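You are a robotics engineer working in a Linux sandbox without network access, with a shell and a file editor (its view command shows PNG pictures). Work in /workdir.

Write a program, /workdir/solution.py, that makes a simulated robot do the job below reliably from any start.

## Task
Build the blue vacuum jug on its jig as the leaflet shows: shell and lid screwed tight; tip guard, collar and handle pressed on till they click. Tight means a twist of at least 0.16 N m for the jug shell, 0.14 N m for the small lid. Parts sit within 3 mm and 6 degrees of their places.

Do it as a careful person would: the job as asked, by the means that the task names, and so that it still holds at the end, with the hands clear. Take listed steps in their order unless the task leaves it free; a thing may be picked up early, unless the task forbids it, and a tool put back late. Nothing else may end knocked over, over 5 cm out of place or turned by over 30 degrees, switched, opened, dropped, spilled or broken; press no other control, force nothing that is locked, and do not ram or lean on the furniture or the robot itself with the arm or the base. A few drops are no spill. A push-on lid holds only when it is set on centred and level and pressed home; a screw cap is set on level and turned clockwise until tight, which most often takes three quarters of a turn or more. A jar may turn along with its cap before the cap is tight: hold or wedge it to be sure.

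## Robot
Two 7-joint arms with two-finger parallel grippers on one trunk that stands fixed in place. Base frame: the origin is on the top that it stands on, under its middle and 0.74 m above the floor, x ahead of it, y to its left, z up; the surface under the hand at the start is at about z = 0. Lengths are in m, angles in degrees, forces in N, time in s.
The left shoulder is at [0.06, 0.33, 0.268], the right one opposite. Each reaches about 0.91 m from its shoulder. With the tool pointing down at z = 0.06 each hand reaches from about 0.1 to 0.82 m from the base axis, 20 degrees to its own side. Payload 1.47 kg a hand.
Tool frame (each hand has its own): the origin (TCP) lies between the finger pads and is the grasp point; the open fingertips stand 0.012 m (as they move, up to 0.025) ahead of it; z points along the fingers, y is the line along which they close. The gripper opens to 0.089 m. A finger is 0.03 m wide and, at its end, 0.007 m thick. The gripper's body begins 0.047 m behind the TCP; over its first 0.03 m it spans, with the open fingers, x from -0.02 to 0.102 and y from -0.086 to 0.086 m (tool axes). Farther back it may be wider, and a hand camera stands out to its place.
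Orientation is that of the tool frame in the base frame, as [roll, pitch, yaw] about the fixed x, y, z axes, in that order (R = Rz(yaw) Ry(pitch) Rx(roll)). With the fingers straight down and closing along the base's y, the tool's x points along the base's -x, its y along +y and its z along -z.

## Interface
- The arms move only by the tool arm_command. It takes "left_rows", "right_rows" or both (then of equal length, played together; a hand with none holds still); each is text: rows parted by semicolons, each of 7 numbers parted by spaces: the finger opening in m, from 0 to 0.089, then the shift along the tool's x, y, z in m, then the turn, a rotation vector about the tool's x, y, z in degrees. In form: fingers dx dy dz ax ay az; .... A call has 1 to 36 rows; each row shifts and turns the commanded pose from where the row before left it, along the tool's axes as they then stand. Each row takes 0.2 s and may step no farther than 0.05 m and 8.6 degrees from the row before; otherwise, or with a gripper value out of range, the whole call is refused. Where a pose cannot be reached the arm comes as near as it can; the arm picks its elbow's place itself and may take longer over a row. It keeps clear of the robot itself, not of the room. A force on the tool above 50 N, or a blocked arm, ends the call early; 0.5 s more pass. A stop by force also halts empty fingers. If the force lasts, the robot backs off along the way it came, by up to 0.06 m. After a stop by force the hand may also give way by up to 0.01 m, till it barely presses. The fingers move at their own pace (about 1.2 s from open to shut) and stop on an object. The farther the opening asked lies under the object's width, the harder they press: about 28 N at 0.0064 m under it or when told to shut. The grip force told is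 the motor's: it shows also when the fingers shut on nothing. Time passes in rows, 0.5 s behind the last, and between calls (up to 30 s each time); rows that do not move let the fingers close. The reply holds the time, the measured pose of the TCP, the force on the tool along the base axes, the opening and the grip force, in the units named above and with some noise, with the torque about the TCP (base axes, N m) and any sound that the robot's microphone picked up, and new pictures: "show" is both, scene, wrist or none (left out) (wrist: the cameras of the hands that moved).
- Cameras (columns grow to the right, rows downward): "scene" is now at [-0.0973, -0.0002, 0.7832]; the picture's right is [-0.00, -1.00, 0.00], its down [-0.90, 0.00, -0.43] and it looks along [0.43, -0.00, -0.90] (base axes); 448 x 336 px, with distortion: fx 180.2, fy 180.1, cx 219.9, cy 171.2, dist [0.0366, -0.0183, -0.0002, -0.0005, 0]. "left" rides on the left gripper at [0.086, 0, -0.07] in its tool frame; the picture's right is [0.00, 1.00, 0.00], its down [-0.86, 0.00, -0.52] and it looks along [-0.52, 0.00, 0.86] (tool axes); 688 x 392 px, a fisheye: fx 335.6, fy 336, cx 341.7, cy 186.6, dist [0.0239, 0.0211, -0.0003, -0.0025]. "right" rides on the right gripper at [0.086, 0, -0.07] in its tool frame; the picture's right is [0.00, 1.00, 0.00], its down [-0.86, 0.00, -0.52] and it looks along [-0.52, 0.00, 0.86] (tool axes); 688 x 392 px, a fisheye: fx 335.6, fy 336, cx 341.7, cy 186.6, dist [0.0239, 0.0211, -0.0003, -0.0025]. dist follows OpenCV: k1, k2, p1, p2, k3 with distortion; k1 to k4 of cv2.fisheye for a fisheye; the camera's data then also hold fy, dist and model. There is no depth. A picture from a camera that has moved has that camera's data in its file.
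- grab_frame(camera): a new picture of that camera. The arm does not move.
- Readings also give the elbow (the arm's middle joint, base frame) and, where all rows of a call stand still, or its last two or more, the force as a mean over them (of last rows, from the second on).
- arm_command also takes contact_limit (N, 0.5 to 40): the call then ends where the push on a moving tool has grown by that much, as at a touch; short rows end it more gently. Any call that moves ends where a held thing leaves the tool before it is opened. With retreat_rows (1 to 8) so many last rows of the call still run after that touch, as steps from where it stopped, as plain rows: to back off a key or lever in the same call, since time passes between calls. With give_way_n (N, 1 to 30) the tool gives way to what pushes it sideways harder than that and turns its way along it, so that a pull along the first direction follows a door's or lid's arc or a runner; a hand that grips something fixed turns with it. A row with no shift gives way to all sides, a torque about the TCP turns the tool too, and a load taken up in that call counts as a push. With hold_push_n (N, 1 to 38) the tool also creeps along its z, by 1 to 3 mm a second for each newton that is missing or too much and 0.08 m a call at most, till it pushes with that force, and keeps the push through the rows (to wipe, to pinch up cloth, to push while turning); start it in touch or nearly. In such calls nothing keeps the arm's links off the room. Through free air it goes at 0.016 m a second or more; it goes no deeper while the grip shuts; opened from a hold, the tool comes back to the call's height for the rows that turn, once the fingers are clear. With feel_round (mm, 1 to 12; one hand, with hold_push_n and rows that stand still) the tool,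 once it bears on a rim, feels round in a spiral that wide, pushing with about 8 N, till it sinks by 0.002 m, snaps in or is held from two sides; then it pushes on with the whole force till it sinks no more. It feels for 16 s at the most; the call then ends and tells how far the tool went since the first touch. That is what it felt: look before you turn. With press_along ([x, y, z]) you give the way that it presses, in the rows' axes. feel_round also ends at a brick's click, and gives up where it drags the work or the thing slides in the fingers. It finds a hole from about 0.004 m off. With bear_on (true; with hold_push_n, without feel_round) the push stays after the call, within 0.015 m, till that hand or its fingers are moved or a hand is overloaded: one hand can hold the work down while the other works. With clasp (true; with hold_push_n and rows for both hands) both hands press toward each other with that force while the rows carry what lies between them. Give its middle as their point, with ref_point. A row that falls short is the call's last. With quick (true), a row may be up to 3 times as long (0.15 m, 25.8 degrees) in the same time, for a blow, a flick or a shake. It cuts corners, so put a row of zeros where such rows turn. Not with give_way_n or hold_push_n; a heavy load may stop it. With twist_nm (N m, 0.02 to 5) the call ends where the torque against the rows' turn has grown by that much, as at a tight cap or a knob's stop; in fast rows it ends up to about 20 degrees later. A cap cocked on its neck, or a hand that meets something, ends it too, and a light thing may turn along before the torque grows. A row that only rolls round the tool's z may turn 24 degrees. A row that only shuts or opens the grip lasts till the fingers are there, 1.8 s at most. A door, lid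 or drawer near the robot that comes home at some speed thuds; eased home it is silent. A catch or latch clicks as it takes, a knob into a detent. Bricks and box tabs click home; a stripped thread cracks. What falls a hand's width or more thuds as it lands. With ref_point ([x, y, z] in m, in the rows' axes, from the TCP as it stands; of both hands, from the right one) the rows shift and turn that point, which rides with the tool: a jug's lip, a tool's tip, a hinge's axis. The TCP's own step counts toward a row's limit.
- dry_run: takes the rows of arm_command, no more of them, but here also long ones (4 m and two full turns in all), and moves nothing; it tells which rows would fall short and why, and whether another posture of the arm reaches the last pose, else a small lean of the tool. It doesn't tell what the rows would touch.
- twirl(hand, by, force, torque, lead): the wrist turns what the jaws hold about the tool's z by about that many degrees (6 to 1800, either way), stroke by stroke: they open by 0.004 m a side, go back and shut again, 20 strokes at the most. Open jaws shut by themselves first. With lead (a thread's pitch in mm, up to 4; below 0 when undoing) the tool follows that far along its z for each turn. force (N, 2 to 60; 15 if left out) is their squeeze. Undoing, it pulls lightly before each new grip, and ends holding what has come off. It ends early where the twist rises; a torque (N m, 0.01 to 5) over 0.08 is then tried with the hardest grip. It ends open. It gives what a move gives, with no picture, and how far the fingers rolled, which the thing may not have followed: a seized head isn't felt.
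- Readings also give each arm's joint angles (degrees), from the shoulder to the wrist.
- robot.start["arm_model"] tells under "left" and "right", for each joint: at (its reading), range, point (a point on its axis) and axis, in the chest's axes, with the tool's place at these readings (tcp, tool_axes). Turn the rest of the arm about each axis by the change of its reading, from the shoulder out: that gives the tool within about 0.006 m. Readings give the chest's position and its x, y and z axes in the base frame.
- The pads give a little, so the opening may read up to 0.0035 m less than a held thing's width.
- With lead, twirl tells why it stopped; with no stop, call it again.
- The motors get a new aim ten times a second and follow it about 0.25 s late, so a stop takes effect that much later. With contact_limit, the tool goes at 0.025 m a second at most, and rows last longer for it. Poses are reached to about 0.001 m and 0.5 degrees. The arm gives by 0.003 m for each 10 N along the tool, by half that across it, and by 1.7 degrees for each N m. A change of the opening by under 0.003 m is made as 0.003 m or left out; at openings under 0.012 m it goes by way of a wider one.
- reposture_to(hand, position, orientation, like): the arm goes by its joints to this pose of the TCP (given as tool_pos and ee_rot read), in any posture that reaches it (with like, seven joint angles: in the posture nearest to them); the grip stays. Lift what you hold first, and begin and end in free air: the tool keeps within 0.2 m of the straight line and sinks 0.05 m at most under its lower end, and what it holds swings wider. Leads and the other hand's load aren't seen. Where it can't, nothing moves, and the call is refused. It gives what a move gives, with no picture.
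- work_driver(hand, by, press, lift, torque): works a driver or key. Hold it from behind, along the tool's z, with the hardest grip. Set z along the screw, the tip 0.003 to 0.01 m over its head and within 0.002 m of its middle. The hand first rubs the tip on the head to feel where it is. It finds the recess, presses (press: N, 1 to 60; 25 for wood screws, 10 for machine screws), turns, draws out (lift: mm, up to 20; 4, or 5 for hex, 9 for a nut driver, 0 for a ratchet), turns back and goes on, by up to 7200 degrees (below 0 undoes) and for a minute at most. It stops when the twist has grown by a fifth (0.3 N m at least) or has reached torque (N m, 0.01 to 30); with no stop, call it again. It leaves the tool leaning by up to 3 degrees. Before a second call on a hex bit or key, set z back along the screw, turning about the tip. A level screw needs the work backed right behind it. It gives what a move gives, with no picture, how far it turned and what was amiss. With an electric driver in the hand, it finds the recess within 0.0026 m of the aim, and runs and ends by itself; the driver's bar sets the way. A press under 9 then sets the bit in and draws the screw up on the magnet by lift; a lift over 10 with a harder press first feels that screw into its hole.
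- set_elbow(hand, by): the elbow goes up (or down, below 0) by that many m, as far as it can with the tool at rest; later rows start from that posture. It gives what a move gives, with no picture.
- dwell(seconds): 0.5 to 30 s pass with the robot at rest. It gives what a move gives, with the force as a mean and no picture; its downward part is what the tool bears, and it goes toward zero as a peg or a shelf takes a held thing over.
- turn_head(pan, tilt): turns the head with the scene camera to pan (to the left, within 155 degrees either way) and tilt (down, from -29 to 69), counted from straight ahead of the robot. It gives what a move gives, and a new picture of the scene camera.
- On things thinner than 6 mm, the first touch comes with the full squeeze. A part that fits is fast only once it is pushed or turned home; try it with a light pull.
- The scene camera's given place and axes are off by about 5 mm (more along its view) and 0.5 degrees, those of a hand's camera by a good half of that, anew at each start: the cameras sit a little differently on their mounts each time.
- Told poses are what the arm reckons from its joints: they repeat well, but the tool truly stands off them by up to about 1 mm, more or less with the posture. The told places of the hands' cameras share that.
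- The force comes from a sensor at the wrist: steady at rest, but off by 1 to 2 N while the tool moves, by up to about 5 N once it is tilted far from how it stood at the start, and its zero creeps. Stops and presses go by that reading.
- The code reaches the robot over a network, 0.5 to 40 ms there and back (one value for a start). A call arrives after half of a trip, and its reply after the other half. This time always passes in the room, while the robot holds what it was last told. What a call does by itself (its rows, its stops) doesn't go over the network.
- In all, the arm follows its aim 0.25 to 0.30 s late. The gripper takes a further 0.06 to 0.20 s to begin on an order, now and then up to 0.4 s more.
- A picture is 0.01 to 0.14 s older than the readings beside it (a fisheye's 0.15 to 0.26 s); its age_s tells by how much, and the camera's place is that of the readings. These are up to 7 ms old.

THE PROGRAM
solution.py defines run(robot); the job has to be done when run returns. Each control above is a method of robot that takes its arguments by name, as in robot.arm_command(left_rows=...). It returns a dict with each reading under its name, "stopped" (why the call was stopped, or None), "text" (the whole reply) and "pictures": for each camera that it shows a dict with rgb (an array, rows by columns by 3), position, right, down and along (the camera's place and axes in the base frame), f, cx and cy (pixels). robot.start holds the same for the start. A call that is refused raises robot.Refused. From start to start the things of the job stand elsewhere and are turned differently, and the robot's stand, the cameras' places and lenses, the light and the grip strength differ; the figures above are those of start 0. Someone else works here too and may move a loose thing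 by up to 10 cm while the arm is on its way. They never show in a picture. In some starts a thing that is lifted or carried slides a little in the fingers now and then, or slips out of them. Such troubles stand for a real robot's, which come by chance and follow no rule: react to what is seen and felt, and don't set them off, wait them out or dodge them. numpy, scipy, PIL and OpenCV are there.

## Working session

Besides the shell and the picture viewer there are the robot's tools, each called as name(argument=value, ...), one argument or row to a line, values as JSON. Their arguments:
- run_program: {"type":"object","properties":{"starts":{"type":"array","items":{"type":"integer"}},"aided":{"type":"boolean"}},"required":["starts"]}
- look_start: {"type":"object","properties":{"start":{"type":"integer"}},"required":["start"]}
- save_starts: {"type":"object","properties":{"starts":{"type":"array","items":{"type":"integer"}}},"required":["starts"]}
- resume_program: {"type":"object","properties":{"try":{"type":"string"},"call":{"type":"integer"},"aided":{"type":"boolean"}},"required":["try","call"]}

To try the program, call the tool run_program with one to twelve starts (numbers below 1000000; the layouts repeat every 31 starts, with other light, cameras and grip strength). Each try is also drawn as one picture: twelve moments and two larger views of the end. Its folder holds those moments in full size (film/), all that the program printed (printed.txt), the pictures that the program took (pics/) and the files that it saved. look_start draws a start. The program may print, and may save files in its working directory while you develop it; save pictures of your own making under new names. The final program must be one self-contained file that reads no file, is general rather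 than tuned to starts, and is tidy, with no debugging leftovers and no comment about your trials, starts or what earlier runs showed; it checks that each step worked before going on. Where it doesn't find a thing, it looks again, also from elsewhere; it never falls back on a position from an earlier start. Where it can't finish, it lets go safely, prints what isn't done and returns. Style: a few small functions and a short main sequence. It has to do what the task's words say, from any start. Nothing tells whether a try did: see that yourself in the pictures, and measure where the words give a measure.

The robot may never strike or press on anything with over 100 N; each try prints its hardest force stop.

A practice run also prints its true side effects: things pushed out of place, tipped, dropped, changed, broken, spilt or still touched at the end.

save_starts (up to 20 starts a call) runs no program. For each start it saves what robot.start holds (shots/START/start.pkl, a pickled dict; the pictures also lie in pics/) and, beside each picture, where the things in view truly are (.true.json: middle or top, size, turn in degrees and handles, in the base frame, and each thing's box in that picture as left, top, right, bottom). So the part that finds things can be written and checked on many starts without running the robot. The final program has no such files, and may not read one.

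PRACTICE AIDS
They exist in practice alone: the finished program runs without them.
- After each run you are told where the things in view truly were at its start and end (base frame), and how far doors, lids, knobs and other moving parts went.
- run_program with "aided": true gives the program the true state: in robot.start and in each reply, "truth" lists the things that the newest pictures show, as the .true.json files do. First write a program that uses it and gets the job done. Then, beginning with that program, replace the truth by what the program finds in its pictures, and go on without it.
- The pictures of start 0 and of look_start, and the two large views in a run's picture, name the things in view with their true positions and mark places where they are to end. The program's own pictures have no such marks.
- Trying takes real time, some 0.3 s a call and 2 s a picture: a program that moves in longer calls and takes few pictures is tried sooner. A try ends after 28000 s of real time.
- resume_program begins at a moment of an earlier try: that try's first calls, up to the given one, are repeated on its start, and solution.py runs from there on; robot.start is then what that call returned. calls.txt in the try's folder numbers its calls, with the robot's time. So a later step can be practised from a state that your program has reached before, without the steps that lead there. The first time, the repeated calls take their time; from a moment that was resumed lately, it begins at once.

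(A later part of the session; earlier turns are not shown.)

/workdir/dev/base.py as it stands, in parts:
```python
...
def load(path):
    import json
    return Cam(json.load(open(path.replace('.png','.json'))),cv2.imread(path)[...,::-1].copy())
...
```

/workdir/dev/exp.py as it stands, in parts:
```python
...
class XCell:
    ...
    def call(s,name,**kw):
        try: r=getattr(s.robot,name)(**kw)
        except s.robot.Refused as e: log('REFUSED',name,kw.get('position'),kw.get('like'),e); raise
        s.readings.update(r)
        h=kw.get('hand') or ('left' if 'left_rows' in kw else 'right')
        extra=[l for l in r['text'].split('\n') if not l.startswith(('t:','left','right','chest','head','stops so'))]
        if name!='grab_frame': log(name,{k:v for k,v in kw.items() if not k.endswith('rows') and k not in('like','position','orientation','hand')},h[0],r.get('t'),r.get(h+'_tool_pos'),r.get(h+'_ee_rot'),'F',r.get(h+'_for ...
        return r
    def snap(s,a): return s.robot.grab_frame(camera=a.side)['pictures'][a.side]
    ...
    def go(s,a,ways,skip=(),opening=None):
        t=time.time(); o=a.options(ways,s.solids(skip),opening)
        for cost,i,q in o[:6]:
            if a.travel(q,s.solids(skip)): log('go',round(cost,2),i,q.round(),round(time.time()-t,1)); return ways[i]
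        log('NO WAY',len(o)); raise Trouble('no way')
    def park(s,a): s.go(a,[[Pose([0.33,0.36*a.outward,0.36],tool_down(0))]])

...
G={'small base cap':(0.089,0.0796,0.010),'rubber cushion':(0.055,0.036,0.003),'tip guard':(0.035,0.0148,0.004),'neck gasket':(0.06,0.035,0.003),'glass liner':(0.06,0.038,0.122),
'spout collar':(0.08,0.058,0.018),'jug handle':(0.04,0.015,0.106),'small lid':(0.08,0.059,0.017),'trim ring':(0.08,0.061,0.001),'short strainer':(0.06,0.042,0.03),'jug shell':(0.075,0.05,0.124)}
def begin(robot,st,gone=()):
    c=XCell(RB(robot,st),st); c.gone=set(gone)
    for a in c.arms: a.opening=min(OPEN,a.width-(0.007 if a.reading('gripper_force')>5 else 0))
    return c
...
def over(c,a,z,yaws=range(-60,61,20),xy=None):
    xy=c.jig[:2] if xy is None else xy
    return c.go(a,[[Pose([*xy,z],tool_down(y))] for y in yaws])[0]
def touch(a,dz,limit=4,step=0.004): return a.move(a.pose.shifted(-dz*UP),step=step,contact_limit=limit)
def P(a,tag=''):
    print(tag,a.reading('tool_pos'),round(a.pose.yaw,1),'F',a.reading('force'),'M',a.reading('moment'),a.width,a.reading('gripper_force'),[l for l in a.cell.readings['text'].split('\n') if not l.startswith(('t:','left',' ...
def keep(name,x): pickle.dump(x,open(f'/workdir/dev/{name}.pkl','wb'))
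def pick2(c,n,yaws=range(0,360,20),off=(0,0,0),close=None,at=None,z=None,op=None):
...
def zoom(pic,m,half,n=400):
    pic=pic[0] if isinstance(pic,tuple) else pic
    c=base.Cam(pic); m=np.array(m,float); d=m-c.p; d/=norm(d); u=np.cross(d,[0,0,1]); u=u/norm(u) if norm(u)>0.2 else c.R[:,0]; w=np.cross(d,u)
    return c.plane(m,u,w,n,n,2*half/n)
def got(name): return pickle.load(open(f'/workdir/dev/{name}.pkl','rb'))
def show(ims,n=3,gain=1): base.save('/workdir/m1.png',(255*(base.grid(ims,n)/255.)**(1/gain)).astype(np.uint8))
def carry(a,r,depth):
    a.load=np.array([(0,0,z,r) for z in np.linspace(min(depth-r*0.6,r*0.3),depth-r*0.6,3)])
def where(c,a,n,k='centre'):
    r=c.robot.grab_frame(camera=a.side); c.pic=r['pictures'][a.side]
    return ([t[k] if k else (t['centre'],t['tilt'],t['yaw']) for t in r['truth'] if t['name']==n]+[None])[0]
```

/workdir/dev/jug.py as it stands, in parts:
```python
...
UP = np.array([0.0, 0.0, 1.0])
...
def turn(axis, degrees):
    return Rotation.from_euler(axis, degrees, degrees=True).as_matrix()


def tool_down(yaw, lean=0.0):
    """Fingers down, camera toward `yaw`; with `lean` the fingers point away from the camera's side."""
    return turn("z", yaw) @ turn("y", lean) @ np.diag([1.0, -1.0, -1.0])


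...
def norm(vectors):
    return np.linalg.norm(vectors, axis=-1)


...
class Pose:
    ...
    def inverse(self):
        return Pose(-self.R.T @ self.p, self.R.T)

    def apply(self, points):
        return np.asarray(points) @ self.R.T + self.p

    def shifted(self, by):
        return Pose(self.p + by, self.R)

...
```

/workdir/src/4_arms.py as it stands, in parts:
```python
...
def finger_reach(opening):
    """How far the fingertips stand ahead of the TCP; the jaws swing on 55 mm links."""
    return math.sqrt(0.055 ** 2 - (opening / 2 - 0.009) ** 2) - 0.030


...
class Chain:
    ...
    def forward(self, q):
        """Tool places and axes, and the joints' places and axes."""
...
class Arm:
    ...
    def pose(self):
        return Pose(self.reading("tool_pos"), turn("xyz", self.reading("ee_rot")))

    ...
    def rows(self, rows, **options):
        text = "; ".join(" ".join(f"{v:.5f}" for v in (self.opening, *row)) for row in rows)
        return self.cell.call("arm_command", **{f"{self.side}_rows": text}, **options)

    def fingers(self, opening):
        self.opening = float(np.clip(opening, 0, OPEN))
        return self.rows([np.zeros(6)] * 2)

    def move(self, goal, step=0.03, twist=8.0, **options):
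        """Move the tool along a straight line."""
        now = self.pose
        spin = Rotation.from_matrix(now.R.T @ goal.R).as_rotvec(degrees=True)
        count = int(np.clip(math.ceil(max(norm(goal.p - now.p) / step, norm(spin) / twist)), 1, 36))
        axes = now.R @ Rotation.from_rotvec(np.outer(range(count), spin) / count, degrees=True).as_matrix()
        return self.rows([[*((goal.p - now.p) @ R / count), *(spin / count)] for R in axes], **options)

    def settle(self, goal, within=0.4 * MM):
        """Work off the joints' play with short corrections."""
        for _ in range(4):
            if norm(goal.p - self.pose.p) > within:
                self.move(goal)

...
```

```bash
cd /workdir; cat > solution.py <<'E'
import sys; sys.path.insert(0,'/workdir/dev')
from exp import *
def run(robot):
    c=begin(robot,4,['small base cap','tip guard','rubber cushion']); a=c.left; out={}; n='neck gasket'
    c.T['glass liner'].update(centre=[0.28,0.01,0.094],foot_top_z=[0,0.162]); G[n]=(0.06,0.02,0.003)
    a,held=pick2(c,n,close=0.017); P(a,'held %s %s'%(held.p,held.yaw)); carry(a,0.022,held.p[2])
    xy=[0.2785,0.0115]
    w=over(c,a,0.25,xy=xy); a.move(Pose([*xy,held.p[2]+0.175],w.R)); a.settle(Pose([*xy,held.p[2]+0.168],w.R)); P(a); out['over']=(c.snap(a),a.pose)
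    touch(a,0.008,1.5,0.001); P(a,'touch'); out['down']=(c.snap(a),a.pose)
    a.fingers(0.055); print(where(c,a,n,0)); out['open']=(c.pic,a.pose); a.move(a.pose.shifted(0.04*UP)); print(where(c,a,n,0),where(c,a,'glass liner',0)); out['up']=(c.pic,a.pose)
    keep('asm3',out)
E
cat > /tmp/v.py <<'E'
import sys; sys.path.insert(0,'/workdir/dev')
from exp import *
D=got('asm3'); m=[0.28,0.01,0.162]; show([zoom(v,m,0.04,300) for v in D.values()],4,1.3)
E
```

```text
(no output)
```

resume_program(
  try="019_start4",
  call=114,
  aided=true,
)

```text
start 4: the program ran to its end; ended at 165 s after 25 calls; force stops 0; side effects: none; picture: runs/023_start4/film.png
truly, at the start (base frame, m): small base cap middle [0.131, 0.078, 0.01], turned 16.0 degrees; rubber cushion middle [0.587, 0.367, 0.006], turned -42.0 degrees; glass liner middle [0.281, 0.297, 0.068], turned -161.0 degrees; neck gasket middle [0.33, 0.384, 0.006], turned -86.0 degrees; trim ring middle [0.346, -0.421, 0.002], turned -159.0 degrees; short strainer middle [0.351, -0.102, 0.021], turned 91.0 degrees; tip guard middle [0.162, 0.239, 0.006], turned 0.0 degrees; jug shell middle [0.363, 0.152, 0.068], turned -79.0 degrees; spout collar middle [0.384, 0.001, 0.018], turned 55.0 degrees; jug handle middle [0.415, -0.251, 0.064], turned 90.0 degrees; small lid middle [0.26, -0.114, 0.016], turned -123.0 degrees; leaflet middle [0.551, 0.098, 0.133], turned -91.0 degrees
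truly, at the end (base frame, m): small base cap middle [0.28, 0.01, 0.022], turned 28.0 degrees; rubber cushion middle [0.28, 0.01, 0.028], turned -138.0 degrees; glass liner middle [0.279, 0.011, 0.094], turned 139.0 degrees; neck gasket middle [0.279, 0.011, 0.159], turned -161.0 degrees; trim ring middle [0.346, -0.421, 0.002], turned -159.0 degrees; short strainer middle [0.351, -0.102, 0.021], turned 91.0 degrees; jug shell middle [0.363, 0.152, 0.068], turned -79.0 degrees; spout collar middle [0.384, 0.001, 0.018], turned 55.0 degrees; jug handle middle [0.415, -0.251, 0.064], turned 90.0 degrees; small lid middle [0.26, -0.114, 0.016], turned -123.0 degrees; leaflet middle [0.551, 0.098, 0.133], turned -91.0 degrees
held [0.3296 0.3841 0.0284] 19.6 [0.329, 0.3839, 0.0979] 19.6 F [0.2, -0.3, -0.6] M [0.04, 0.03, 0.0] 0.0208 15.2 
 [0.2776, 0.0119, 0.1959] -60.0 F [0.3, -0.3, 0.0] M [0.05, 0.04, 0.0] 0.0208 14.0 
touch [0.2778, 0.0114, 0.1898] -60.0 F [-0.1, -0.1, 0.3] M [0.02, 0.0, -0.01] 0.0208 14.7 ["stopped in row 9 (left hand): the force on the tool changed by as much as was asked; the commanded pose now lies on the row's line, as far along as the tool got"]
([0.279, 0.01, 0.161], 5, -161.0)
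([0.279, 0.011, 0.159], 0, -161.0) ([0.279, 0.011, 0.094], 0, 139.0)
```

```bash
cd /workdir; python3 /tmp/v.py; tail -n 1 runs/023*/calls.txt
```

```text
139 165.2 s grab_frame
```

View /workdir/m1.png

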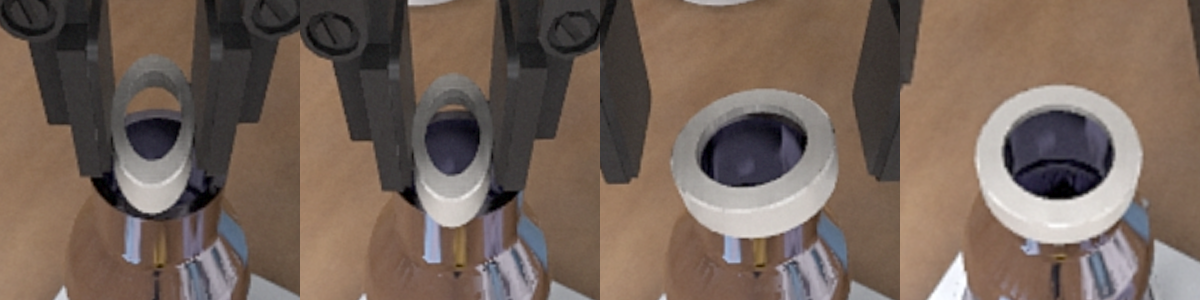

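```bash
cd /workdir; cat > solution.py <<'E'
import sys; sys.path.insert(0,'/workdir/dev')
from exp import *
def run(robot):
    c=begin(robot,4,['small base cap','tip guard','rubber cushion','neck gasket']); a=c.left; out={}; n='jug shell'
    c.T['glass liner'].update(centre=[0.28,0.01,0.094],foot_top_z=[0,0.165])
    a,held=pick2(c,n); P(a,'held %s %s'%(held.p,held.yaw)); carry(a,0.046,held.p[2])
    w=over(c,a,held.p[2]+0.19,yaws=[80]); a.settle(w); P(a,a.joints); a.load=a.load[:0]
    a.move(Pose([*c.jig[:2],held.p[2]+0.05],w.R),step=0.01,contact_limit=5); a.settle(Pose([*c.jig[:2],held.p[2]+0.045],w.R)); P(a)
    touch(a,0.03,4); P(a,'touch'); print(where(c,a,n,0)); out['down']=c.pic
    for k in range(10):
        r=a.rows([[0,0,0,0,0,7.5]]*4,hold_push_n=6,twist_nm=0.3); P(a,k)
        if r['stopped']: break
    print(where(c,a,n,0),a.joints)
    keep('asm4',out)
E
```

```text
(no output)
```

resume_program(
  try="023_start4",
  call=139,
  aided=true,
)

```text
start 4: the program ran to its end; ended at 204 s after 30 calls; force stops 0; side effects: asm shell is still touched; picture: runs/024_start4/film.png
truly, at the start (base frame, m): small base cap middle [0.131, 0.078, 0.01], turned 16.0 degrees; rubber cushion middle [0.587, 0.367, 0.006], turned -42.0 degrees; glass liner middle [0.281, 0.297, 0.068], turned -161.0 degrees; neck gasket middle [0.33, 0.384, 0.006], turned -86.0 degrees; trim ring middle [0.346, -0.421, 0.002], turned -159.0 degrees; short strainer middle [0.351, -0.102, 0.021], turned 91.0 degrees; tip guard middle [0.162, 0.239, 0.006], turned 0.0 degrees; jug shell middle [0.363, 0.152, 0.068], turned -79.0 degrees; spout collar middle [0.384, 0.001, 0.018], turned 55.0 degrees; jug handle middle [0.415, -0.251, 0.064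], turned 90.0 degrees; small lid middle [0.26, -0.114, 0.016], turned -123.0 degrees; leaflet middle [0.551, 0.098, 0.133], turned -91.0 degrees
truly, at the end (base frame, m): small base cap middle [0.28, 0.01, 0.022], turned 28.0 degrees; glass liner middle [0.28, 0.009, 0.094], turned 137.0 degrees; neck gasket middle [0.153, 0.351, 0.006], turned -1.0 degrees; trim ring middle [0.346, -0.421, 0.002], turned -159.0 degrees; short strainer middle [0.351, -0.102, 0.021], turned 91.0 degrees; jug shell middle [0.281, 0.01, 0.095], turned 58.0 degrees; spout collar middle [0.384, 0.001, 0.018], turned 55.0 degrees; jug handle middle [0.415, -0.251, 0.064], turned 90.0 degrees; small lid middle [0.26, -0.114, 0.016], turned -123.0 degrees; leaflet middle [0.551, 0.098, 0.133], turned -91.0 degrees
held [0.363  0.1518 0.1468] 59.99999999999999 [0.3627, 0.1515, 0.216] 60.0 F [-0.1, 0.2, -0.7] M [-0.04, -0.01, -0.01] 0.0508 27.2 
[ 57.  -14.4   0.  114.1   0.   80.1 -22.8] [0.2802, 0.01, 0.337] 79.9 F [0.2, 0.5, -0.4] M [-0.08, 0.02, 0.01] 0.0508 27.5 
 [0.28, 0.0101, 0.1927] 80.2 F [-0.2, 0.1, -0.5] M [-0.02, -0.02, -0.01] 0.0508 27.1 
touch [0.2801, 0.01, 0.1765] 80.2 F [-0.1, -0.2, 0.1] M [-0.02, -0.05, -0.01] 0.0508 26.9 ["stopped in row 6 (right hand): the force on the tool changed by as much as was asked; the commanded pose now lies on the row's line, as far along as the tool got"]
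([0.28, 0.01, 0.097], 0, -59.0)
0 [0.2803, 0.0109, 0.1761] 50.0 F [-2.0, -2.4, 5.9] M [-0.09, 0.02, 0.03] 0.0508 27.1 
1 [0.2803, 0.0111, 0.1758] 20.3 F [-2.1, -1.9, 5.8] M [-0.19, 0.01, 0.02] 0.0508 27.4 
2 [0.2805, 0.0106, 0.1756] -9.9 F [-1.8, -1.2, 4.3] M [-0.09, 0.04, -0.04] 0.0508 27.7 
3 [0.2804, 0.0107, 0.1752] -39.9 F [-2.0, -0.8, 5.4] M [-0.11, -0.02, 0.03] 0.0508 26.9 
4 [0.2803, 0.0108, 0.1745] -69.7 F [-2.2, -0.7, 5.6] M [-0.06, 0.01, 0.03] 0.0508 27.1 
5 [0.2807, 0.0109, 0.1743] -100.0 F [-1.3, -0.3, 5.3] M [-0.05, -0.09, 0.03] 0.0508 27.9 
6 [0.2809, 0.011, 0.1743] -129.9 F [-1.7, -1.2, 6.4] M [-0.16, -0.15, 0.01] 0.0508 27.3 
7 [0.2807, 0.0105, 0.1733] -160.2 F [-2.2, -0.2, 6.3] M [0.11, 0.09, 0.04] 0.0508 27.9 
8 [0.2814, 0.0104, 0.1734] -163.2 F [-2.0, -0.7, 6.8] M [-0.02, -0.07, 0.03] 0.0508 27.4 
9 [0.2812, 0.0103, 0.1733] -163.2 F [-2.2, -0.5, 6.8] M [-0.01, -0.05, 0.01] 0.0508 26.9 
([0.281, 0.01, 0.095], 0, 58.0) [-34.9 -61.2  73.6 130.6  58.3  82.7 175.6]
```

```bash
cd /workdir; sed -e 's/ M \[[^]]*\]//' runs/024_start4/log.txt | cut -c1-150 | head -n 24; ls runs/024_start4/film; sed -n '140,160p' runs/024_start4/calls.txt | tr '\n' ';'
```

```text
reposture_to {} l 166.7 [0.3296, 0.36, 0.3597] [-179.9, 0.0, 0.1] F [0.0, -0.4, -0.3] w 0.0548 0.1 ['heard: thud']
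go 0.03 0 [ -6. -40.   0. 129.   0.  90.  -6.] 2.7
arm_command {} r 169.2 [0.3299, -0.3608, 0.3598] [179.9, -0.2, 0.1] F [0.0, 0.3, -0.1] w 0.0752 0.1 
reposture_to {} r 171.2 [0.3623, 0.1529, 0.2063] [179.8, 0.3, 60.0] F [-0.2, 0.6, -0.5] w 0.0752 0.1 
go 0.02 3 [58. 20.  0. 95.  0. 65. -2.] 1.4
arm_command {} r 172.2 [0.3634, 0.1516, 0.1511] [-179.9, -0.3, 60.0] F [-0.2, -0.1, 0.3] w 0.0752 0.0 
arm_command {} r 172.9 [0.3635, 0.1514, 0.1461] [-179.9, -0.3, 60.0] F [-0.1, 0.2, 0.0] w 0.0752 0.1 
arm_command {} r 173.6 [0.3626, 0.1528, 0.1475] [179.9, 0.1, 60.0] F [0.0, 0.2, 0.0] w 0.0752 0.1 
arm_command {} r 174.3 [0.3629, 0.1518, 0.1461] [179.9, 0.1, 60.0] F [0.1, 0.0, 0.3] w 0.0752 0.0 
arm_command {} r 175.1 [0.3633, 0.1515, 0.1466] [179.9, 0.1, 60.0] F [-0.1, 0.3, 0.0] w 0.0752 0.0 
arm_command {} r 177.1 [0.363, 0.1518, 0.1468] [-179.9, 0.2, 60.0] F [0.0, 0.1, 0.0] w 0.0508 27.0 
arm_command {} r 178.2 [0.3627, 0.1515, 0.216] [-179.9, 0.3, 60.0] F [-0.1, 0.2, -0.7] w 0.0508 27.2 
reposture_to {} r 179.8 [0.2666, 0.0291, 0.403] [179.0, -4.8, 72.4] F [-0.1, 0.0, -0.7] w 0.0508 27.2 
reposture_to {} r 180.8 [0.2802, 0.01, 0.337] [179.9, -0.1, 79.9] F [0.2, 0.5, -0.4] w 0.0508 27.5 
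go 4.45 0 [ 57. -14.   0. 114.  -0.  80. -23.] 2.8
arm_command {'contact_limit': 5} r 187.0 [0.2797, 0.0098, 0.1961] [180.0, -0.1, 79.9] F [-0.2, 0.1, -0.5] w 0.0508 26.7 
arm_command {} r 187.7 [0.2806, 0.0099, 0.1912] [-179.8, 0.2, 80.2] F [0.0, 0.0, -0.6] w 0.0508 27.1 
arm_command {} r 188.4 [0.2795, 0.0097, 0.192] [-179.8, 0.2, 80.2] F [-0.2, 0.1, -0.7] w 0.0508 27.0 
arm_command {} r 189.2 [0.2797, 0.0103, 0.1916] [179.7, 0.1, 79.8] F [-0.2, 0.1, -0.5] w 0.0508 27.1 
arm_command {} r 189.9 [0.28, 0.0101, 0.1927] [-179.7, -0.3, 80.2] F [-0.2, 0.1, -0.5] w 0.0508 27.1 
arm_command {'contact_limit': 4} r 191.6 [0.2801, 0.01, 0.1765] [-179.8, -0.3, 80.2] F [-0.1, -0.2, 0.1] w 0.0508 26.9 ["stopped in row 6 (right hand)
arm_command {'hold_push_n': 6, 'twist_nm': 0.3} r 193.0 [0.2803, 0.0109, 0.1761] [-179.8, -0.2, 50.0] F [-2.0, -2.4, 5.9] w 0.0508 27.1 
arm_command {'hold_push_n': 6, 'twist_nm': 0.3} r 194.3 [0.2803, 0.0111, 0.1758] [-179.9, -0.2, 20.3] F [-2.1, -1.9, 5.8] w 0.0508 27.4 
arm_command {'hold_push_n': 6, 'twist_nm': 0.3} r 195.6 [0.2805, 0.0106, 0.1756] [-179.8, -0.1, -9.9] F [-1.8, -1.2, 4.3] w 0.0508 27.7 
00_140s.png
01_148s.png
02_148s.png
03_157s.png
04_167s.png
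05_167s.png
06_177s.png
07_177s.png
08_187s.png
09_197s.png
10_197s.png
11_204s.png
140 166.7 s reposture_to;141 169.2 s arm_command;142 171.2 s reposture_to;143 172.2 s arm_command;144 172.9 s arm_command;145 173.6 s arm_command;146 174.3 s arm_command;147 175.1 s arm_command;148 177.1 s arm_command;149 178.2 s arm_command;150 179.8 s reposture_to;151 180.8 s reposture_to;152 187.0 s arm_command;153 187.7 s arm_command;154 188.4 s arm_command;155 189.2 s arm_command;156 189.9 s arm_command;157 191.6 s arm_command;158 191.6 s grab_frame;159 193.0 s arm_command;160 194.3 s arm_command;
```

View /workdir/runs/024_start4/film.png

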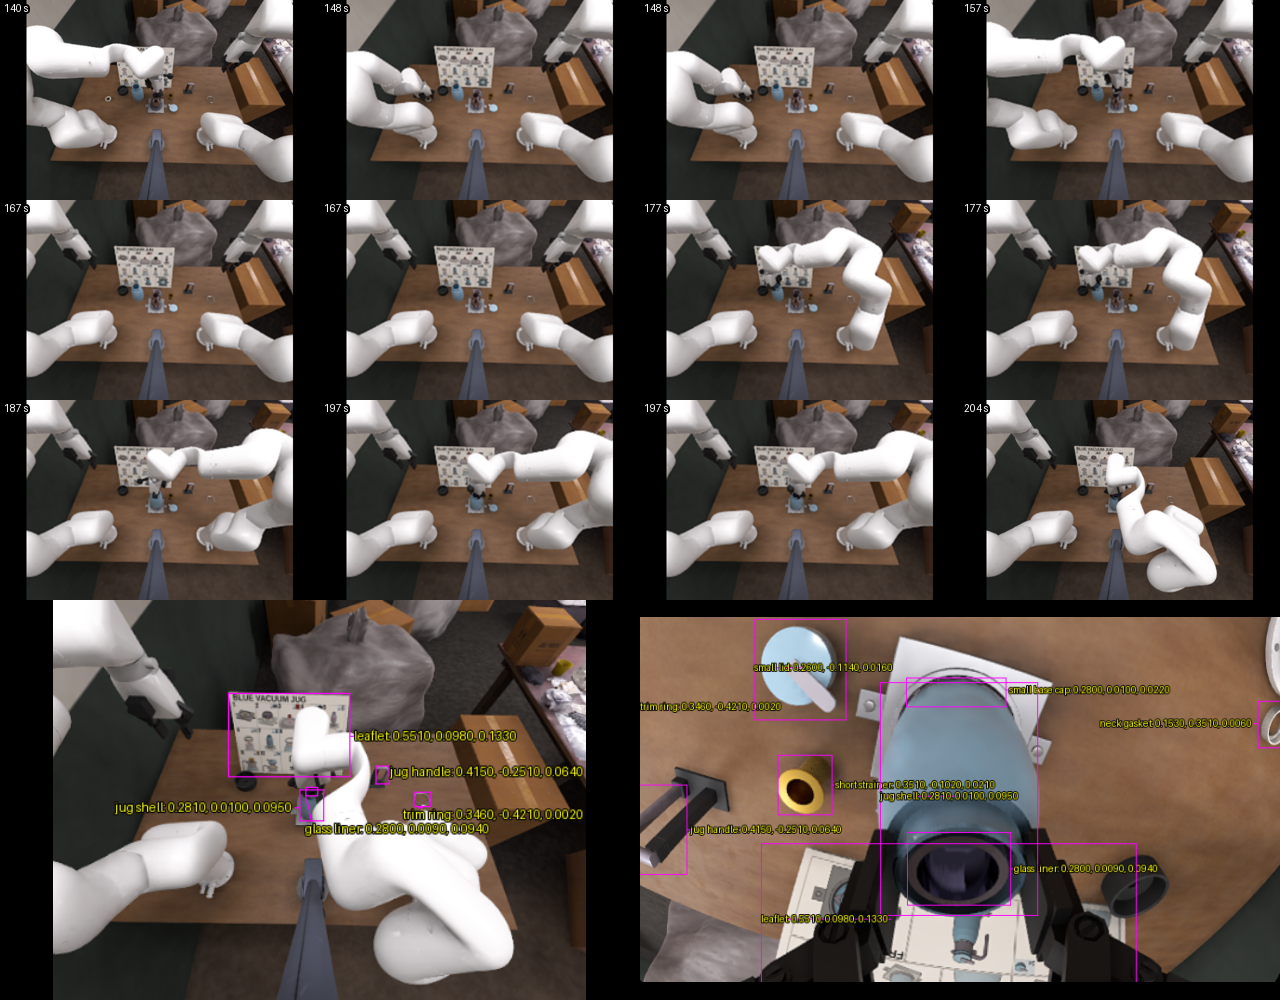

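```bash
cd /workdir; cat > solution.py <<'E'
import sys; sys.path.insert(0,'/workdir/dev')
from exp import *
def run(robot):
    c=begin(robot,4,['small base cap','tip guard','rubber cushion','neck gasket']); a=c.left; out={}; n='neck gasket'
    c.T['glass liner'].update(centre=[0.28,0.01,0.094],foot_top_z=[0,0.165])
    P(a,a.joints); print(where(c,a,n,0)); out[0]=c.pic
    q0=a.joints; q1=np.array([-6,-40,0,129,0,90,-6.]); print(a.chain.forward(q0+np.outer(np.linspace(0,0.5,6),q1-q0))[0])
    c.park(a); P(a)
    keep('asm3',out)
E
```

```text
(no output)
```

resume_program(
  try="023_start4",
  call=139,
  aided=true,
)

```text
start 4: the program ran to its end; ended at 167 s after 2 calls; force stops 0; side effects: asm gasket on the floor; picture: runs/025_start4/film.png
truly, at the start (base frame, m): small base cap middle [0.131, 0.078, 0.01], turned 16.0 degrees; rubber cushion middle [0.587, 0.367, 0.006], turned -42.0 degrees; glass liner middle [0.281, 0.297, 0.068], turned -161.0 degrees; neck gasket middle [0.33, 0.384, 0.006], turned -86.0 degrees; trim ring middle [0.346, -0.421, 0.002], turned -159.0 degrees; short strainer middle [0.351, -0.102, 0.021], turned 91.0 degrees; tip guard middle [0.162, 0.239, 0.006], turned 0.0 degrees; jug shell middle [0.363, 0.152, 0.068], turned -79.0 degrees; spout collar middle [0.384, 0.001, 0.018], turned 55.0 degrees; jug handle middle [0.415, -0.251, 0.064], turned 90.0 degrees; small lid middle [0.26, -0.114, 0.016], turned -123.0 degrees; leaflet middle [0.551, 0.098, 0.133], turned -91.0 degrees
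truly, at the end (base frame, m): small base cap middle [0.28, 0.01, 0.022], turned 28.0 degrees; rubber cushion middle [0.28, 0.01, 0.028], turned -138.0 degrees; glass liner middle [0.279, 0.011, 0.094], turned 139.0 degrees; neck gasket middle [0.198, 0.41, 0.025], turned -132.0 degrees; trim ring middle [0.346, -0.421, 0.002], turned -159.0 degrees; short strainer middle [0.351, -0.102, 0.021], turned 91.0 degrees; jug shell middle [0.363, 0.152, 0.068], turned -79.0 degrees; spout collar middle [0.384, 0.001, 0.018], turned 55.0 degrees; jug handle middle [0.415, -0.251, 0.064], turned 90.0 degrees; small lid middle [0.26, -0.114, 0.016], turned -123.0 degrees; leaflet middle [0.551, 0.098, 0.133], turned -91.0 degrees
[ 54.6 -16.2   0.8 132.5   0.5  63.9  -4.8] [0.2774, 0.0124, 0.2347] -60.0 F [-0.1, -0.1, -0.6] M [0.03, 0.01, 0.0] 0.0548 0.0 ['taken']
([0.289, 0.018, 0.21], 6, -164.0)
[[0.2774 0.0121 0.2347]
 [0.3049 0.0435 0.2496]
 [0.3277 0.0775 0.2642]
 [0.3455 0.1135 0.2785]
 [0.3582 0.1507 0.2922]
 [0.3658 0.1883 0.3056]]
 [0.3297, 0.3605, 0.3599] 0.2 F [0.3, -0.3, -0.2] M [0.05, 0.06, 0.0] 0.0548 0.0 ['heard: thud, thud']
```

```bash
cd /workdir
cat > solution.py <<'E'
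import sys; sys.path.insert(0,'/workdir/dev')
from exp import *
def run(robot):
    c=begin(robot,4,['small base cap','tip guard','rubber cushion']); a=c.left; out={}; n='neck gasket'
    c.T['glass liner'].update(centre=[0.28,0.01,0.094],foot_top_z=[0,0.165]); p=np.array([0.33,0.384,0])
    R=tool_down(-20,20); low=-np.sign(R[2,0])*R[:,0]; flat=low*[1,1,0]/norm(low[:2])
    corner=p+[0,0,0.005]+0.0175*R[:,1]+flat*0.006
    g=Pose(corner-0.015*low-finger_reach(0.01)*R[:,2],R)
    a.fingers(0.021); c.go(a,[[g.shifted(0.05*UP)]],[n]); a.move(g.shifted(0.012*UP)); a.settle(g.shifted(0.009*UP)); a.move(g,contact_limit=4)
    a.fingers(0.003); held=a.pose; a.move(g.shifted(0.06*UP)); t=where(c,a,n,0); print(t); out['hand']=(c.pic,a.pose)
    grip=a.pose.inverse()@Pose(np.array(t[0])-0.0055*UP); print(grip.p); c.gone.add(n)
    tgt=np.array([0.2785,0.0115,0.162])
    way=c.go(a,[[Pose(tgt+0.05*UP,turn('z',y))@grip.inverse()] for y in range(0,360,20)])[0]
    a.move(way.shifted(-0.04*UP)); a.settle(way.shifted(-0.046*UP)); P(a); out['over']=(c.snap(a),a.pose)
    touch(a,0.016,2,0.001); P(a,(a.pose@grip).p); print(where(c,a,n,0)); out['down']=(c.pic,a.pose)
    a.fingers(0.016); a.move(a.pose.shifted(0.04*UP)); print(where(c,a,n,0),where(c,a,'glass liner',0)); out['up']=(c.pic,a.pose)
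    keep('asm3',out)
    n='jug shell'
    a,held=pick2(c,n); carry(a,0.046,held.p[2])
    w=over(c,a,held.p[2]+0.19,yaws=[60*-a.outward]); a.settle(w); a.load=a.load[:0]
    a.move(Pose([*c.jig[:2],held.p[2]+0.05],w.R),step=0.01,contact_limit=5); a.settle(Pose([*c.jig[:2],held.p[2]+0.045],w.R)); P(a)
    touch(a,0.03,4); P(a,'touch'); print(where(c,a,n,0))
    a.rows([[0,0,0,0,0,7.5]]*8,hold_push_n=6,twist_nm=0.3); P(a)
    r=c.call('twirl',hand=a.side,by=720,force=28,torque=0.25,lead=4); P(a); print(where(c,a,n,0),a.joints)
E
```

```text
(no output)
```

resume_program(
  try="019_start4",
  call=114,
  aided=true,
)

```text
start 4: the program ran to its end; ended at 248 s after 52 calls; force stops 0; side effects: none; picture: runs/026_start4/film.png
truly, at the start (base frame, m): small base cap middle [0.131, 0.078, 0.01], turned 16.0 degrees; rubber cushion middle [0.587, 0.367, 0.006], turned -42.0 degrees; glass liner middle [0.281, 0.297, 0.068], turned -161.0 degrees; neck gasket middle [0.33, 0.384, 0.006], turned -86.0 degrees; trim ring middle [0.346, -0.421, 0.002], turned -159.0 degrees; short strainer middle [0.351, -0.102, 0.021], turned 91.0 degrees; tip guard middle [0.162, 0.239, 0.006], turned 0.0 degrees; jug shell middle [0.363, 0.152, 0.068], turned -79.0 degrees; spout collar middle [0.384, 0.001, 0.018], turned 55.0 degrees; jug handle middle [0.415, -0.251, 0.064], turned 90.0 degrees; small lid middle [0.26, -0.114, 0.016], turned -123.0 degrees; leaflet middle [0.551, 0.098, 0.133], turned -91.0 degrees
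truly, at the end (base frame, m): small base cap middle [0.28, 0.01, 0.022], turned 28.0 degrees; glass liner middle [0.281, 0.009, 0.094], turned 137.0 degrees; neck gasket middle [0.28, 0.009, 0.159], turned -133.0 degrees; trim ring middle [0.346, -0.421, 0.002], turned -159.0 degrees; short strainer middle [0.351, -0.102, 0.021], turned 91.0 degrees; jug shell middle [0.28, 0.01, 0.092], turned 99.0 degrees; spout collar middle [0.384, 0.001, 0.018], turned 55.0 degrees; jug handle middle [0.415, -0.251, 0.064], turned 90.0 degrees; small lid middle [0.26, -0.114, 0.016], turned -123.0 degrees; leaflet middle [0.551, 0.098, 0.133], turned -91.0 degrees
([0.331, 0.383, 0.065], 2, -89.0)
[ 0.0127 -0.0177  0.0308]
 [0.263, 0.004, 0.1999] -60.0 F [0.3, -0.1, 0.2] M [0.0, 0.05, 0.01] 0.0076 21.2 
[0.279  0.0107 0.1546] [0.263, 0.0035, 0.1879] -60.0 F [0.4, -0.1, 0.4] M [0.02, 0.03, 0.01] 0.0076 21.3 ["stopped in row 15 (left hand): the force on the tool changed by as much as was asked; the commanded pose now lies on the row's line, as far along as the tool got"]
([0.278, 0.011, 0.16], 3, -129.0)
([0.279, 0.011, 0.159], 0, -130.0) ([0.279, 0.011, 0.094], 0, 139.0)
 [0.2795, 0.0101, 0.1911] 59.9 F [-0.1, 0.1, -0.5] M [-0.03, -0.02, 0.0] 0.0508 27.3 
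touch [0.2803, 0.01, 0.1754] 59.9 F [-0.6, -0.2, 0.5] M [-0.03, -0.07, 0.0] 0.0508 27.3 ["stopped in row 6 (right hand): the force on the tool changed by as much as was asked; the commanded pose now lies on the row's line, as far along as the tool got"]
([0.28, 0.01, 0.097], 0, -79.0)
 [0.2805, 0.0103, 0.1746] 0.3 F [-1.7, -0.1, 5.5] M [-0.1, 0.01, 0.03] 0.0508 26.8 
 [0.2804, 0.0102, 0.171] 43.9 F [-0.2, 0.1, -0.4] M [-0.03, -0.02, -0.01] 0.0643 0.0 ['fingers rolled: 470.0', 'strokes: 6', 'stopped: the twist at the wrist rose to the torque asked for']
([0.28, 0.01, 0.092], 0, 99.0) [ 39.   -8.2  17.8 135.2   2.8  53.1  11. ]
```

```bash
cd /workdir; cat > /tmp/v.py <<'E'
import sys; sys.path.insert(0,'/workdir/dev')
from exp import *
D=got('asm3'); m=[0.28,0.01,0.162]; show([zoom(v,m if k!='hand' else [0.33,0.384,0.066],0.04,300) for k,v in D.items()],4,1.3)
E
python3 /tmp/v.py; tail -n 6 runs/026*/calls.txt
```

```text
161 196.9 s arm_command
162 198.7 s arm_command
163 198.7 s grab_frame
164 200.8 s arm_command
165 247.7 s twirl
166 247.7 s grab_frame
```

View /workdir/m1.png

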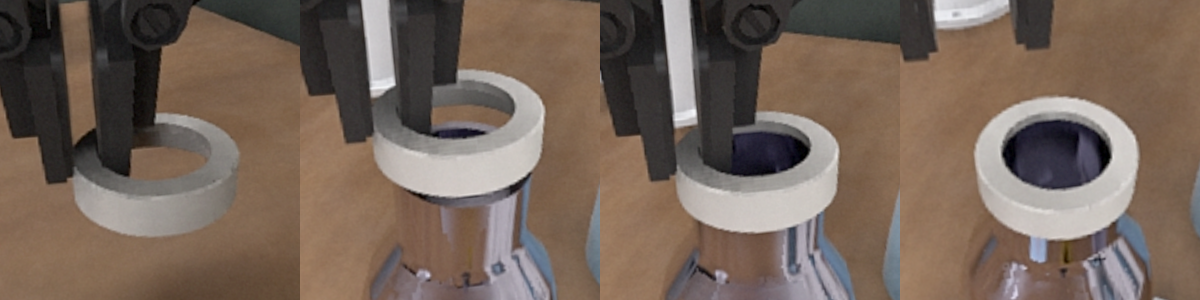

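```bash
cd /workdir; cat > solution.py <<'E'
import sys; sys.path.insert(0,'/workdir/dev')
from exp import *
def run(robot):
    c=begin(robot,4,['small base cap','tip guard','rubber cushion','neck gasket','glass liner']); a=c.right; out={}
    c.T['jug shell'].update(centre=[0.28,0.01,0.092],foot_top_z=[0,0.165])
    a.move(a.pose.shifted(0.05*UP)); out['shell']=(c.snap(a),a.pose)
    n='trim ring'; a,held=pick2(c,n); P(a,held.p); carry(a,0.031,held.p[2])
    w=over(c,a,held.p[2]+0.22); a.move(w.shifted(-0.045*UP)); a.settle(w.shifted(-0.05*UP)); a.load=a.load[:0]
    touch(a,0.03,3); P(a,a.pose.p[2]-held.p[2]); a.fingers(0.075); a.move(a.pose.shifted(0.06*UP)); print(where(c,a,n,0)); out[n]=(c.pic,a.pose)
    n='spout collar'; t=c.T[n]; a,held=pick2(c,n,yaws=[t['yaw'],t['yaw']+180],off=(-0.001,0,0)); P(a,held.p); carry(a,0.045,held.p[2])
    dy=held.yaw-t['yaw']
    w=over(c,a,held.p[2]+0.23,yaws=[-90+dy]); a.move(w.shifted(-0.055*UP)); a.settle(w.shifted(-0.06*UP)); a.load=a.load[:0]
    touch(a,0.03,3); P(a,a.pose.p[2]-held.p[2]); print(where(c,a,n,0))
    for f in (8,14,20,26,32,38):
        r=a.rows([[0]*6]*5,hold_push_n=f); P(a,f)
        if 'heard' in r['text']: break
    a.fingers(0.075); a.move(a.pose.shifted(0.06*UP)); print(where(c,a,n,0)); out[n]=(c.pic,a.pose)
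    a.move(Pose([0.28,0.03,0.25],tool_down(90))); out['socket']=(c.snap(a),a.pose)
    keep('asm5',out)
E
```

```text
(no output)
```

resume_program(
  try="026_start4",
  call=166,
  aided=true,
)

```text
start 4: the program crashed; ended at 275 s after 19 calls; force stops 0; side effects: none; picture: runs/027_start4/film.png
truly, at the start (base frame, m): small base cap middle [0.131, 0.078, 0.01], turned 16.0 degrees; rubber cushion middle [0.587, 0.367, 0.006], turned -42.0 degrees; glass liner middle [0.281, 0.297, 0.068], turned -161.0 degrees; neck gasket middle [0.33, 0.384, 0.006], turned -86.0 degrees; trim ring middle [0.346, -0.421, 0.002], turned -159.0 degrees; short strainer middle [0.351, -0.102, 0.021], turned 91.0 degrees; tip guard middle [0.162, 0.239, 0.006], turned 0.0 degrees; jug shell middle [0.363, 0.152, 0.068], turned -79.0 degrees; spout collar middle [0.384, 0.001, 0.018], turned 55.0 degrees; jug handle middle [0.415, -0.251, 0.064], turned 90.0 degrees; small lid middle [0.26, -0.114, 0.016], turned -123.0 degrees; leaflet middle [0.551, 0.098, 0.133], turned -91.0 degrees
truly, at the end (base frame, m): small base cap middle [0.28, 0.01, 0.022], turned 28.0 degrees; glass liner middle [0.281, 0.009, 0.094], turned 137.0 degrees; neck gasket middle [0.28, 0.009, 0.159], turned -133.0 degrees; trim ring middle [0.28, 0.01, 0.146], turned -79.0 degrees; short strainer middle [0.351, -0.102, 0.021], turned 91.0 degrees; jug shell middle [0.28, 0.01, 0.092], turned 99.0 degrees; spout collar middle [0.384, 0.001, 0.018], turned 55.0 degrees; jug handle middle [0.415, -0.251, 0.064], turned 90.0 degrees; small lid middle [0.26, -0.114, 0.016], turned -123.0 degrees; leaflet middle [0.551, 0.098, 0.133], turned -91.0 degrees
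[ 0.3458 -0.4211  0.0216] [0.3461, -0.4207, 0.0918] -19.8 F [-0.1, 0.3, -0.6] M [-0.06, -0.01, -0.02] 0.0608 27.7 
0.14429999999999998 [0.2801, 0.0099, 0.1659] 60.0 F [-0.3, 0.1, 0.3] M [-0.04, -0.05, 0.0] 0.0608 27.1 ["stopped in row 8 (right hand): the force on the tool changed by as much as was asked; the commanded pose now lies on the row's line, as far along as the tool got"]
([0.28, 0.01, 0.146], 0, -79.0)
Traceback (most recent call last):
  File "solution.py", line 10, in run
    n='spout collar'; t=c.T[n]; a,held=pick2(c,n,yaws=[t['yaw'],t['yaw']+180],off=(-0.001,0,0)); P(a,held.p); carry(a,0.045,held.p[2])
                                       ~~~~~^^^^^^^^^^^^^^^^^^^^^^^^^^^^^^^^^^^^^^^^^^^^^^^^^^^
  File "/workdir/dev/exp.py", line 72, in pick2
    return a,pick(c,a,n,yaws,off,close,at,z,op)
             ~~~~^^^^^^^^^^^^^^^^^^^^^^^^^^^^^^
  File "/workdir/dev/exp.py", line 51, in pick
    way=c.go(a,[[Pose(p+[0,0,0.06],tool_down(y)),Pose(p,tool_down(y))] for y in yaws],[n],op)
  File "/workdir/dev/exp.py", line 34, in go
    log('NO WAY',len(o)); raise Trouble('no way')
                          ^^^^^^^^^^^^^^^^^^^^^^^
jug.Trouble: no way
```

```bash
cd /workdir; cat > /tmp/v.py <<'E'
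import sys; sys.path.insert(0,'/workdir/dev')
from exp import *
D=got('asm5'); m=[0.28,0.01,0.162]; show([zoom(v,m,0.06,350) for k,v in D.items()],4,1.3)
E
python3 /tmp/v.py; tail -n 1 runs/027*/calls.txt
```

```text
185 274.6 s arm_commandTraceback (most recent call last):
  File "/tmp/v.py", line 3, in <module>
    D=got('asm5'); m=[0.28,0.01,0.162]; show([zoom(v,m,0.06,350) for k,v in D.items()],4,1.3)
  File "/workdir/dev/exp.py", line 89, in got
    def got(name): return pickle.load(open(f'/workdir/dev/{name}.pkl','rb'))
                                      ~~~~^^^^^^^^^^^^^^^^^^^^^^^^^^^^^^^^^
FileNotFoundError: [Errno 2] No such file or directory: '/workdir/dev/asm5.pkl'
```

View /workdir/m1.png

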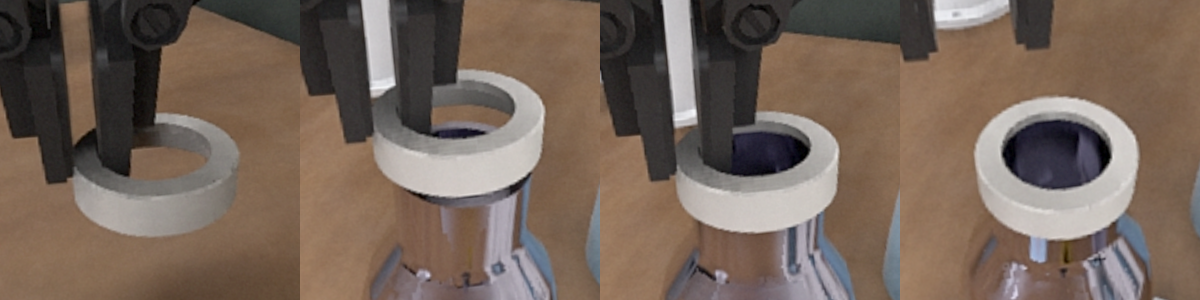

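```bash
cd /workdir; python3 - <<'E'
s=open('solution.py').read()
a=s.index("    a.move(a.pose.shifted(0.05*UP)); out['shell']"); b=s.index("    n='spout collar'")
s=s[:a]+"    c.gone.add('trim ring'); out['ring']=(c.snap(a),a.pose)\n"+s[b:]
s=s.replace("yaws=[t['yaw'],t['yaw']+180]","yaws=[t['yaw']+u+v for u in (0,180) for v in (-45,-30,-15,0,15,30,45)],op=0.072")
open('solution.py','w').write(s)
E
tail -n 4 runs/027*/calls.txt
```

```text
182 269.9 s arm_command
183 269.9 s grab_frame
184 271.9 s reposture_to
185 274.6 s arm_command
```

resume_program(
  try="027_start4",
  call=184,
  aided=true,
)

```text
start 4: the program ran to its end; ended at 303 s after 26 calls; force stops 0; side effects: none; picture: runs/028_start4/film.png
truly, at the start (base frame, m): small base cap middle [0.131, 0.078, 0.01], turned 16.0 degrees; rubber cushion middle [0.587, 0.367, 0.006], turned -42.0 degrees; glass liner middle [0.281, 0.297, 0.068], turned -161.0 degrees; neck gasket middle [0.33, 0.384, 0.006], turned -86.0 degrees; trim ring middle [0.346, -0.421, 0.002], turned -159.0 degrees; short strainer middle [0.351, -0.102, 0.021], turned 91.0 degrees; tip guard middle [0.162, 0.239, 0.006], turned 0.0 degrees; jug shell middle [0.363, 0.152, 0.068], turned -79.0 degrees; spout collar middle [0.384, 0.001, 0.018], turned 55.0 degrees; jug handle middle [0.415, -0.251, 0.064], turned 90.0 degrees; small lid middle [0.26, -0.114, 0.016], turned -123.0 degrees; leaflet middle [0.551, 0.098, 0.133], turned -91.0 degrees
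truly, at the end (base frame, m): small base cap middle [0.28, 0.01, 0.022], turned 27.0 degrees; glass liner middle [0.281, 0.009, 0.094], turned 136.0 degrees; neck gasket middle [0.28, 0.009, 0.159], turned -134.0 degrees; trim ring middle [0.28, 0.01, 0.146], turned -80.0 degrees; short strainer middle [0.351, -0.102, 0.021], turned 91.0 degrees; jug shell middle [0.28, 0.01, 0.092], turned 99.0 degrees; spout collar middle [0.28, 0.011, 0.167], turned -91.0 degrees; jug handle middle [0.415, -0.251, 0.064], turned 90.0 degrees; small lid middle [0.26, -0.114, 0.016], turned -123.0 degrees; leaflet middle [0.551, 0.098, 0.133], turned -91.0 degrees
[0.3834 0.0001 0.0395] [0.383, 0.0002, 0.1094] 39.9 F [-0.1, 0.2, -1.0] M [-0.04, -0.02, -0.01] 0.0576 21.2 
0.15839999999999999 [0.2808, 0.0097, 0.1979] -105.2 F [-0.3, 0.3, -0.7] M [-0.06, -0.03, -0.01] 0.0576 21.6 ["stopped in row 5 (right hand): the force on the tool changed by as much as was asked; the commanded pose now lies on the row's line, as far along as the tool got"]
([0.28, 0.01, 0.176], 1, -90.0)
8 [0.2813, 0.0109, 0.1897] -105.1 F [-3.1, -0.3, 9.5] M [-0.2, -0.04, 0.0] 0.0576 21.4 
14 [0.2812, 0.0113, 0.1895] -105.1 F [-2.7, -1.1, 12.8] M [-0.11, -0.03, -0.01] 0.0576 21.3 
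20 [0.2811, 0.0121, 0.187] -105.0 F [-4.8, -2.2, 18.8] M [-0.06, 0.11, 0.06] 0.0572 21.1 ['heard: snap']
([0.28, 0.011, 0.167], 0, -91.0)
```

```bash
cd /workdir; cat > /tmp/v.py <<'E'
import sys; sys.path.insert(0,'/workdir/dev')
from exp import *
D=got('asm5'); m=[0.28,0.01,0.17]; ims=[zoom(D[k],m,0.055,400) for k in ('spout collar','socket')]
D=got('show10')
for k in [('jug handle','side',0),('jug handle','side',70),('spout collar','side',0),('spout collar','side',70)]:
    pic,pose,held=D[k][:3]; ims.append(zoom(pic,pose.apply([0,0,held.p[2]-(0.065 if 'handle' in k[0] else 0.018)]),0.065 if 'handle' in k[0] else 0.05))
show(ims,3,1.3)
E
python3 /tmp/v.py; tail -n 1 runs/028*/calls.txt
```

```text
210 302.6 s grab_frame
```

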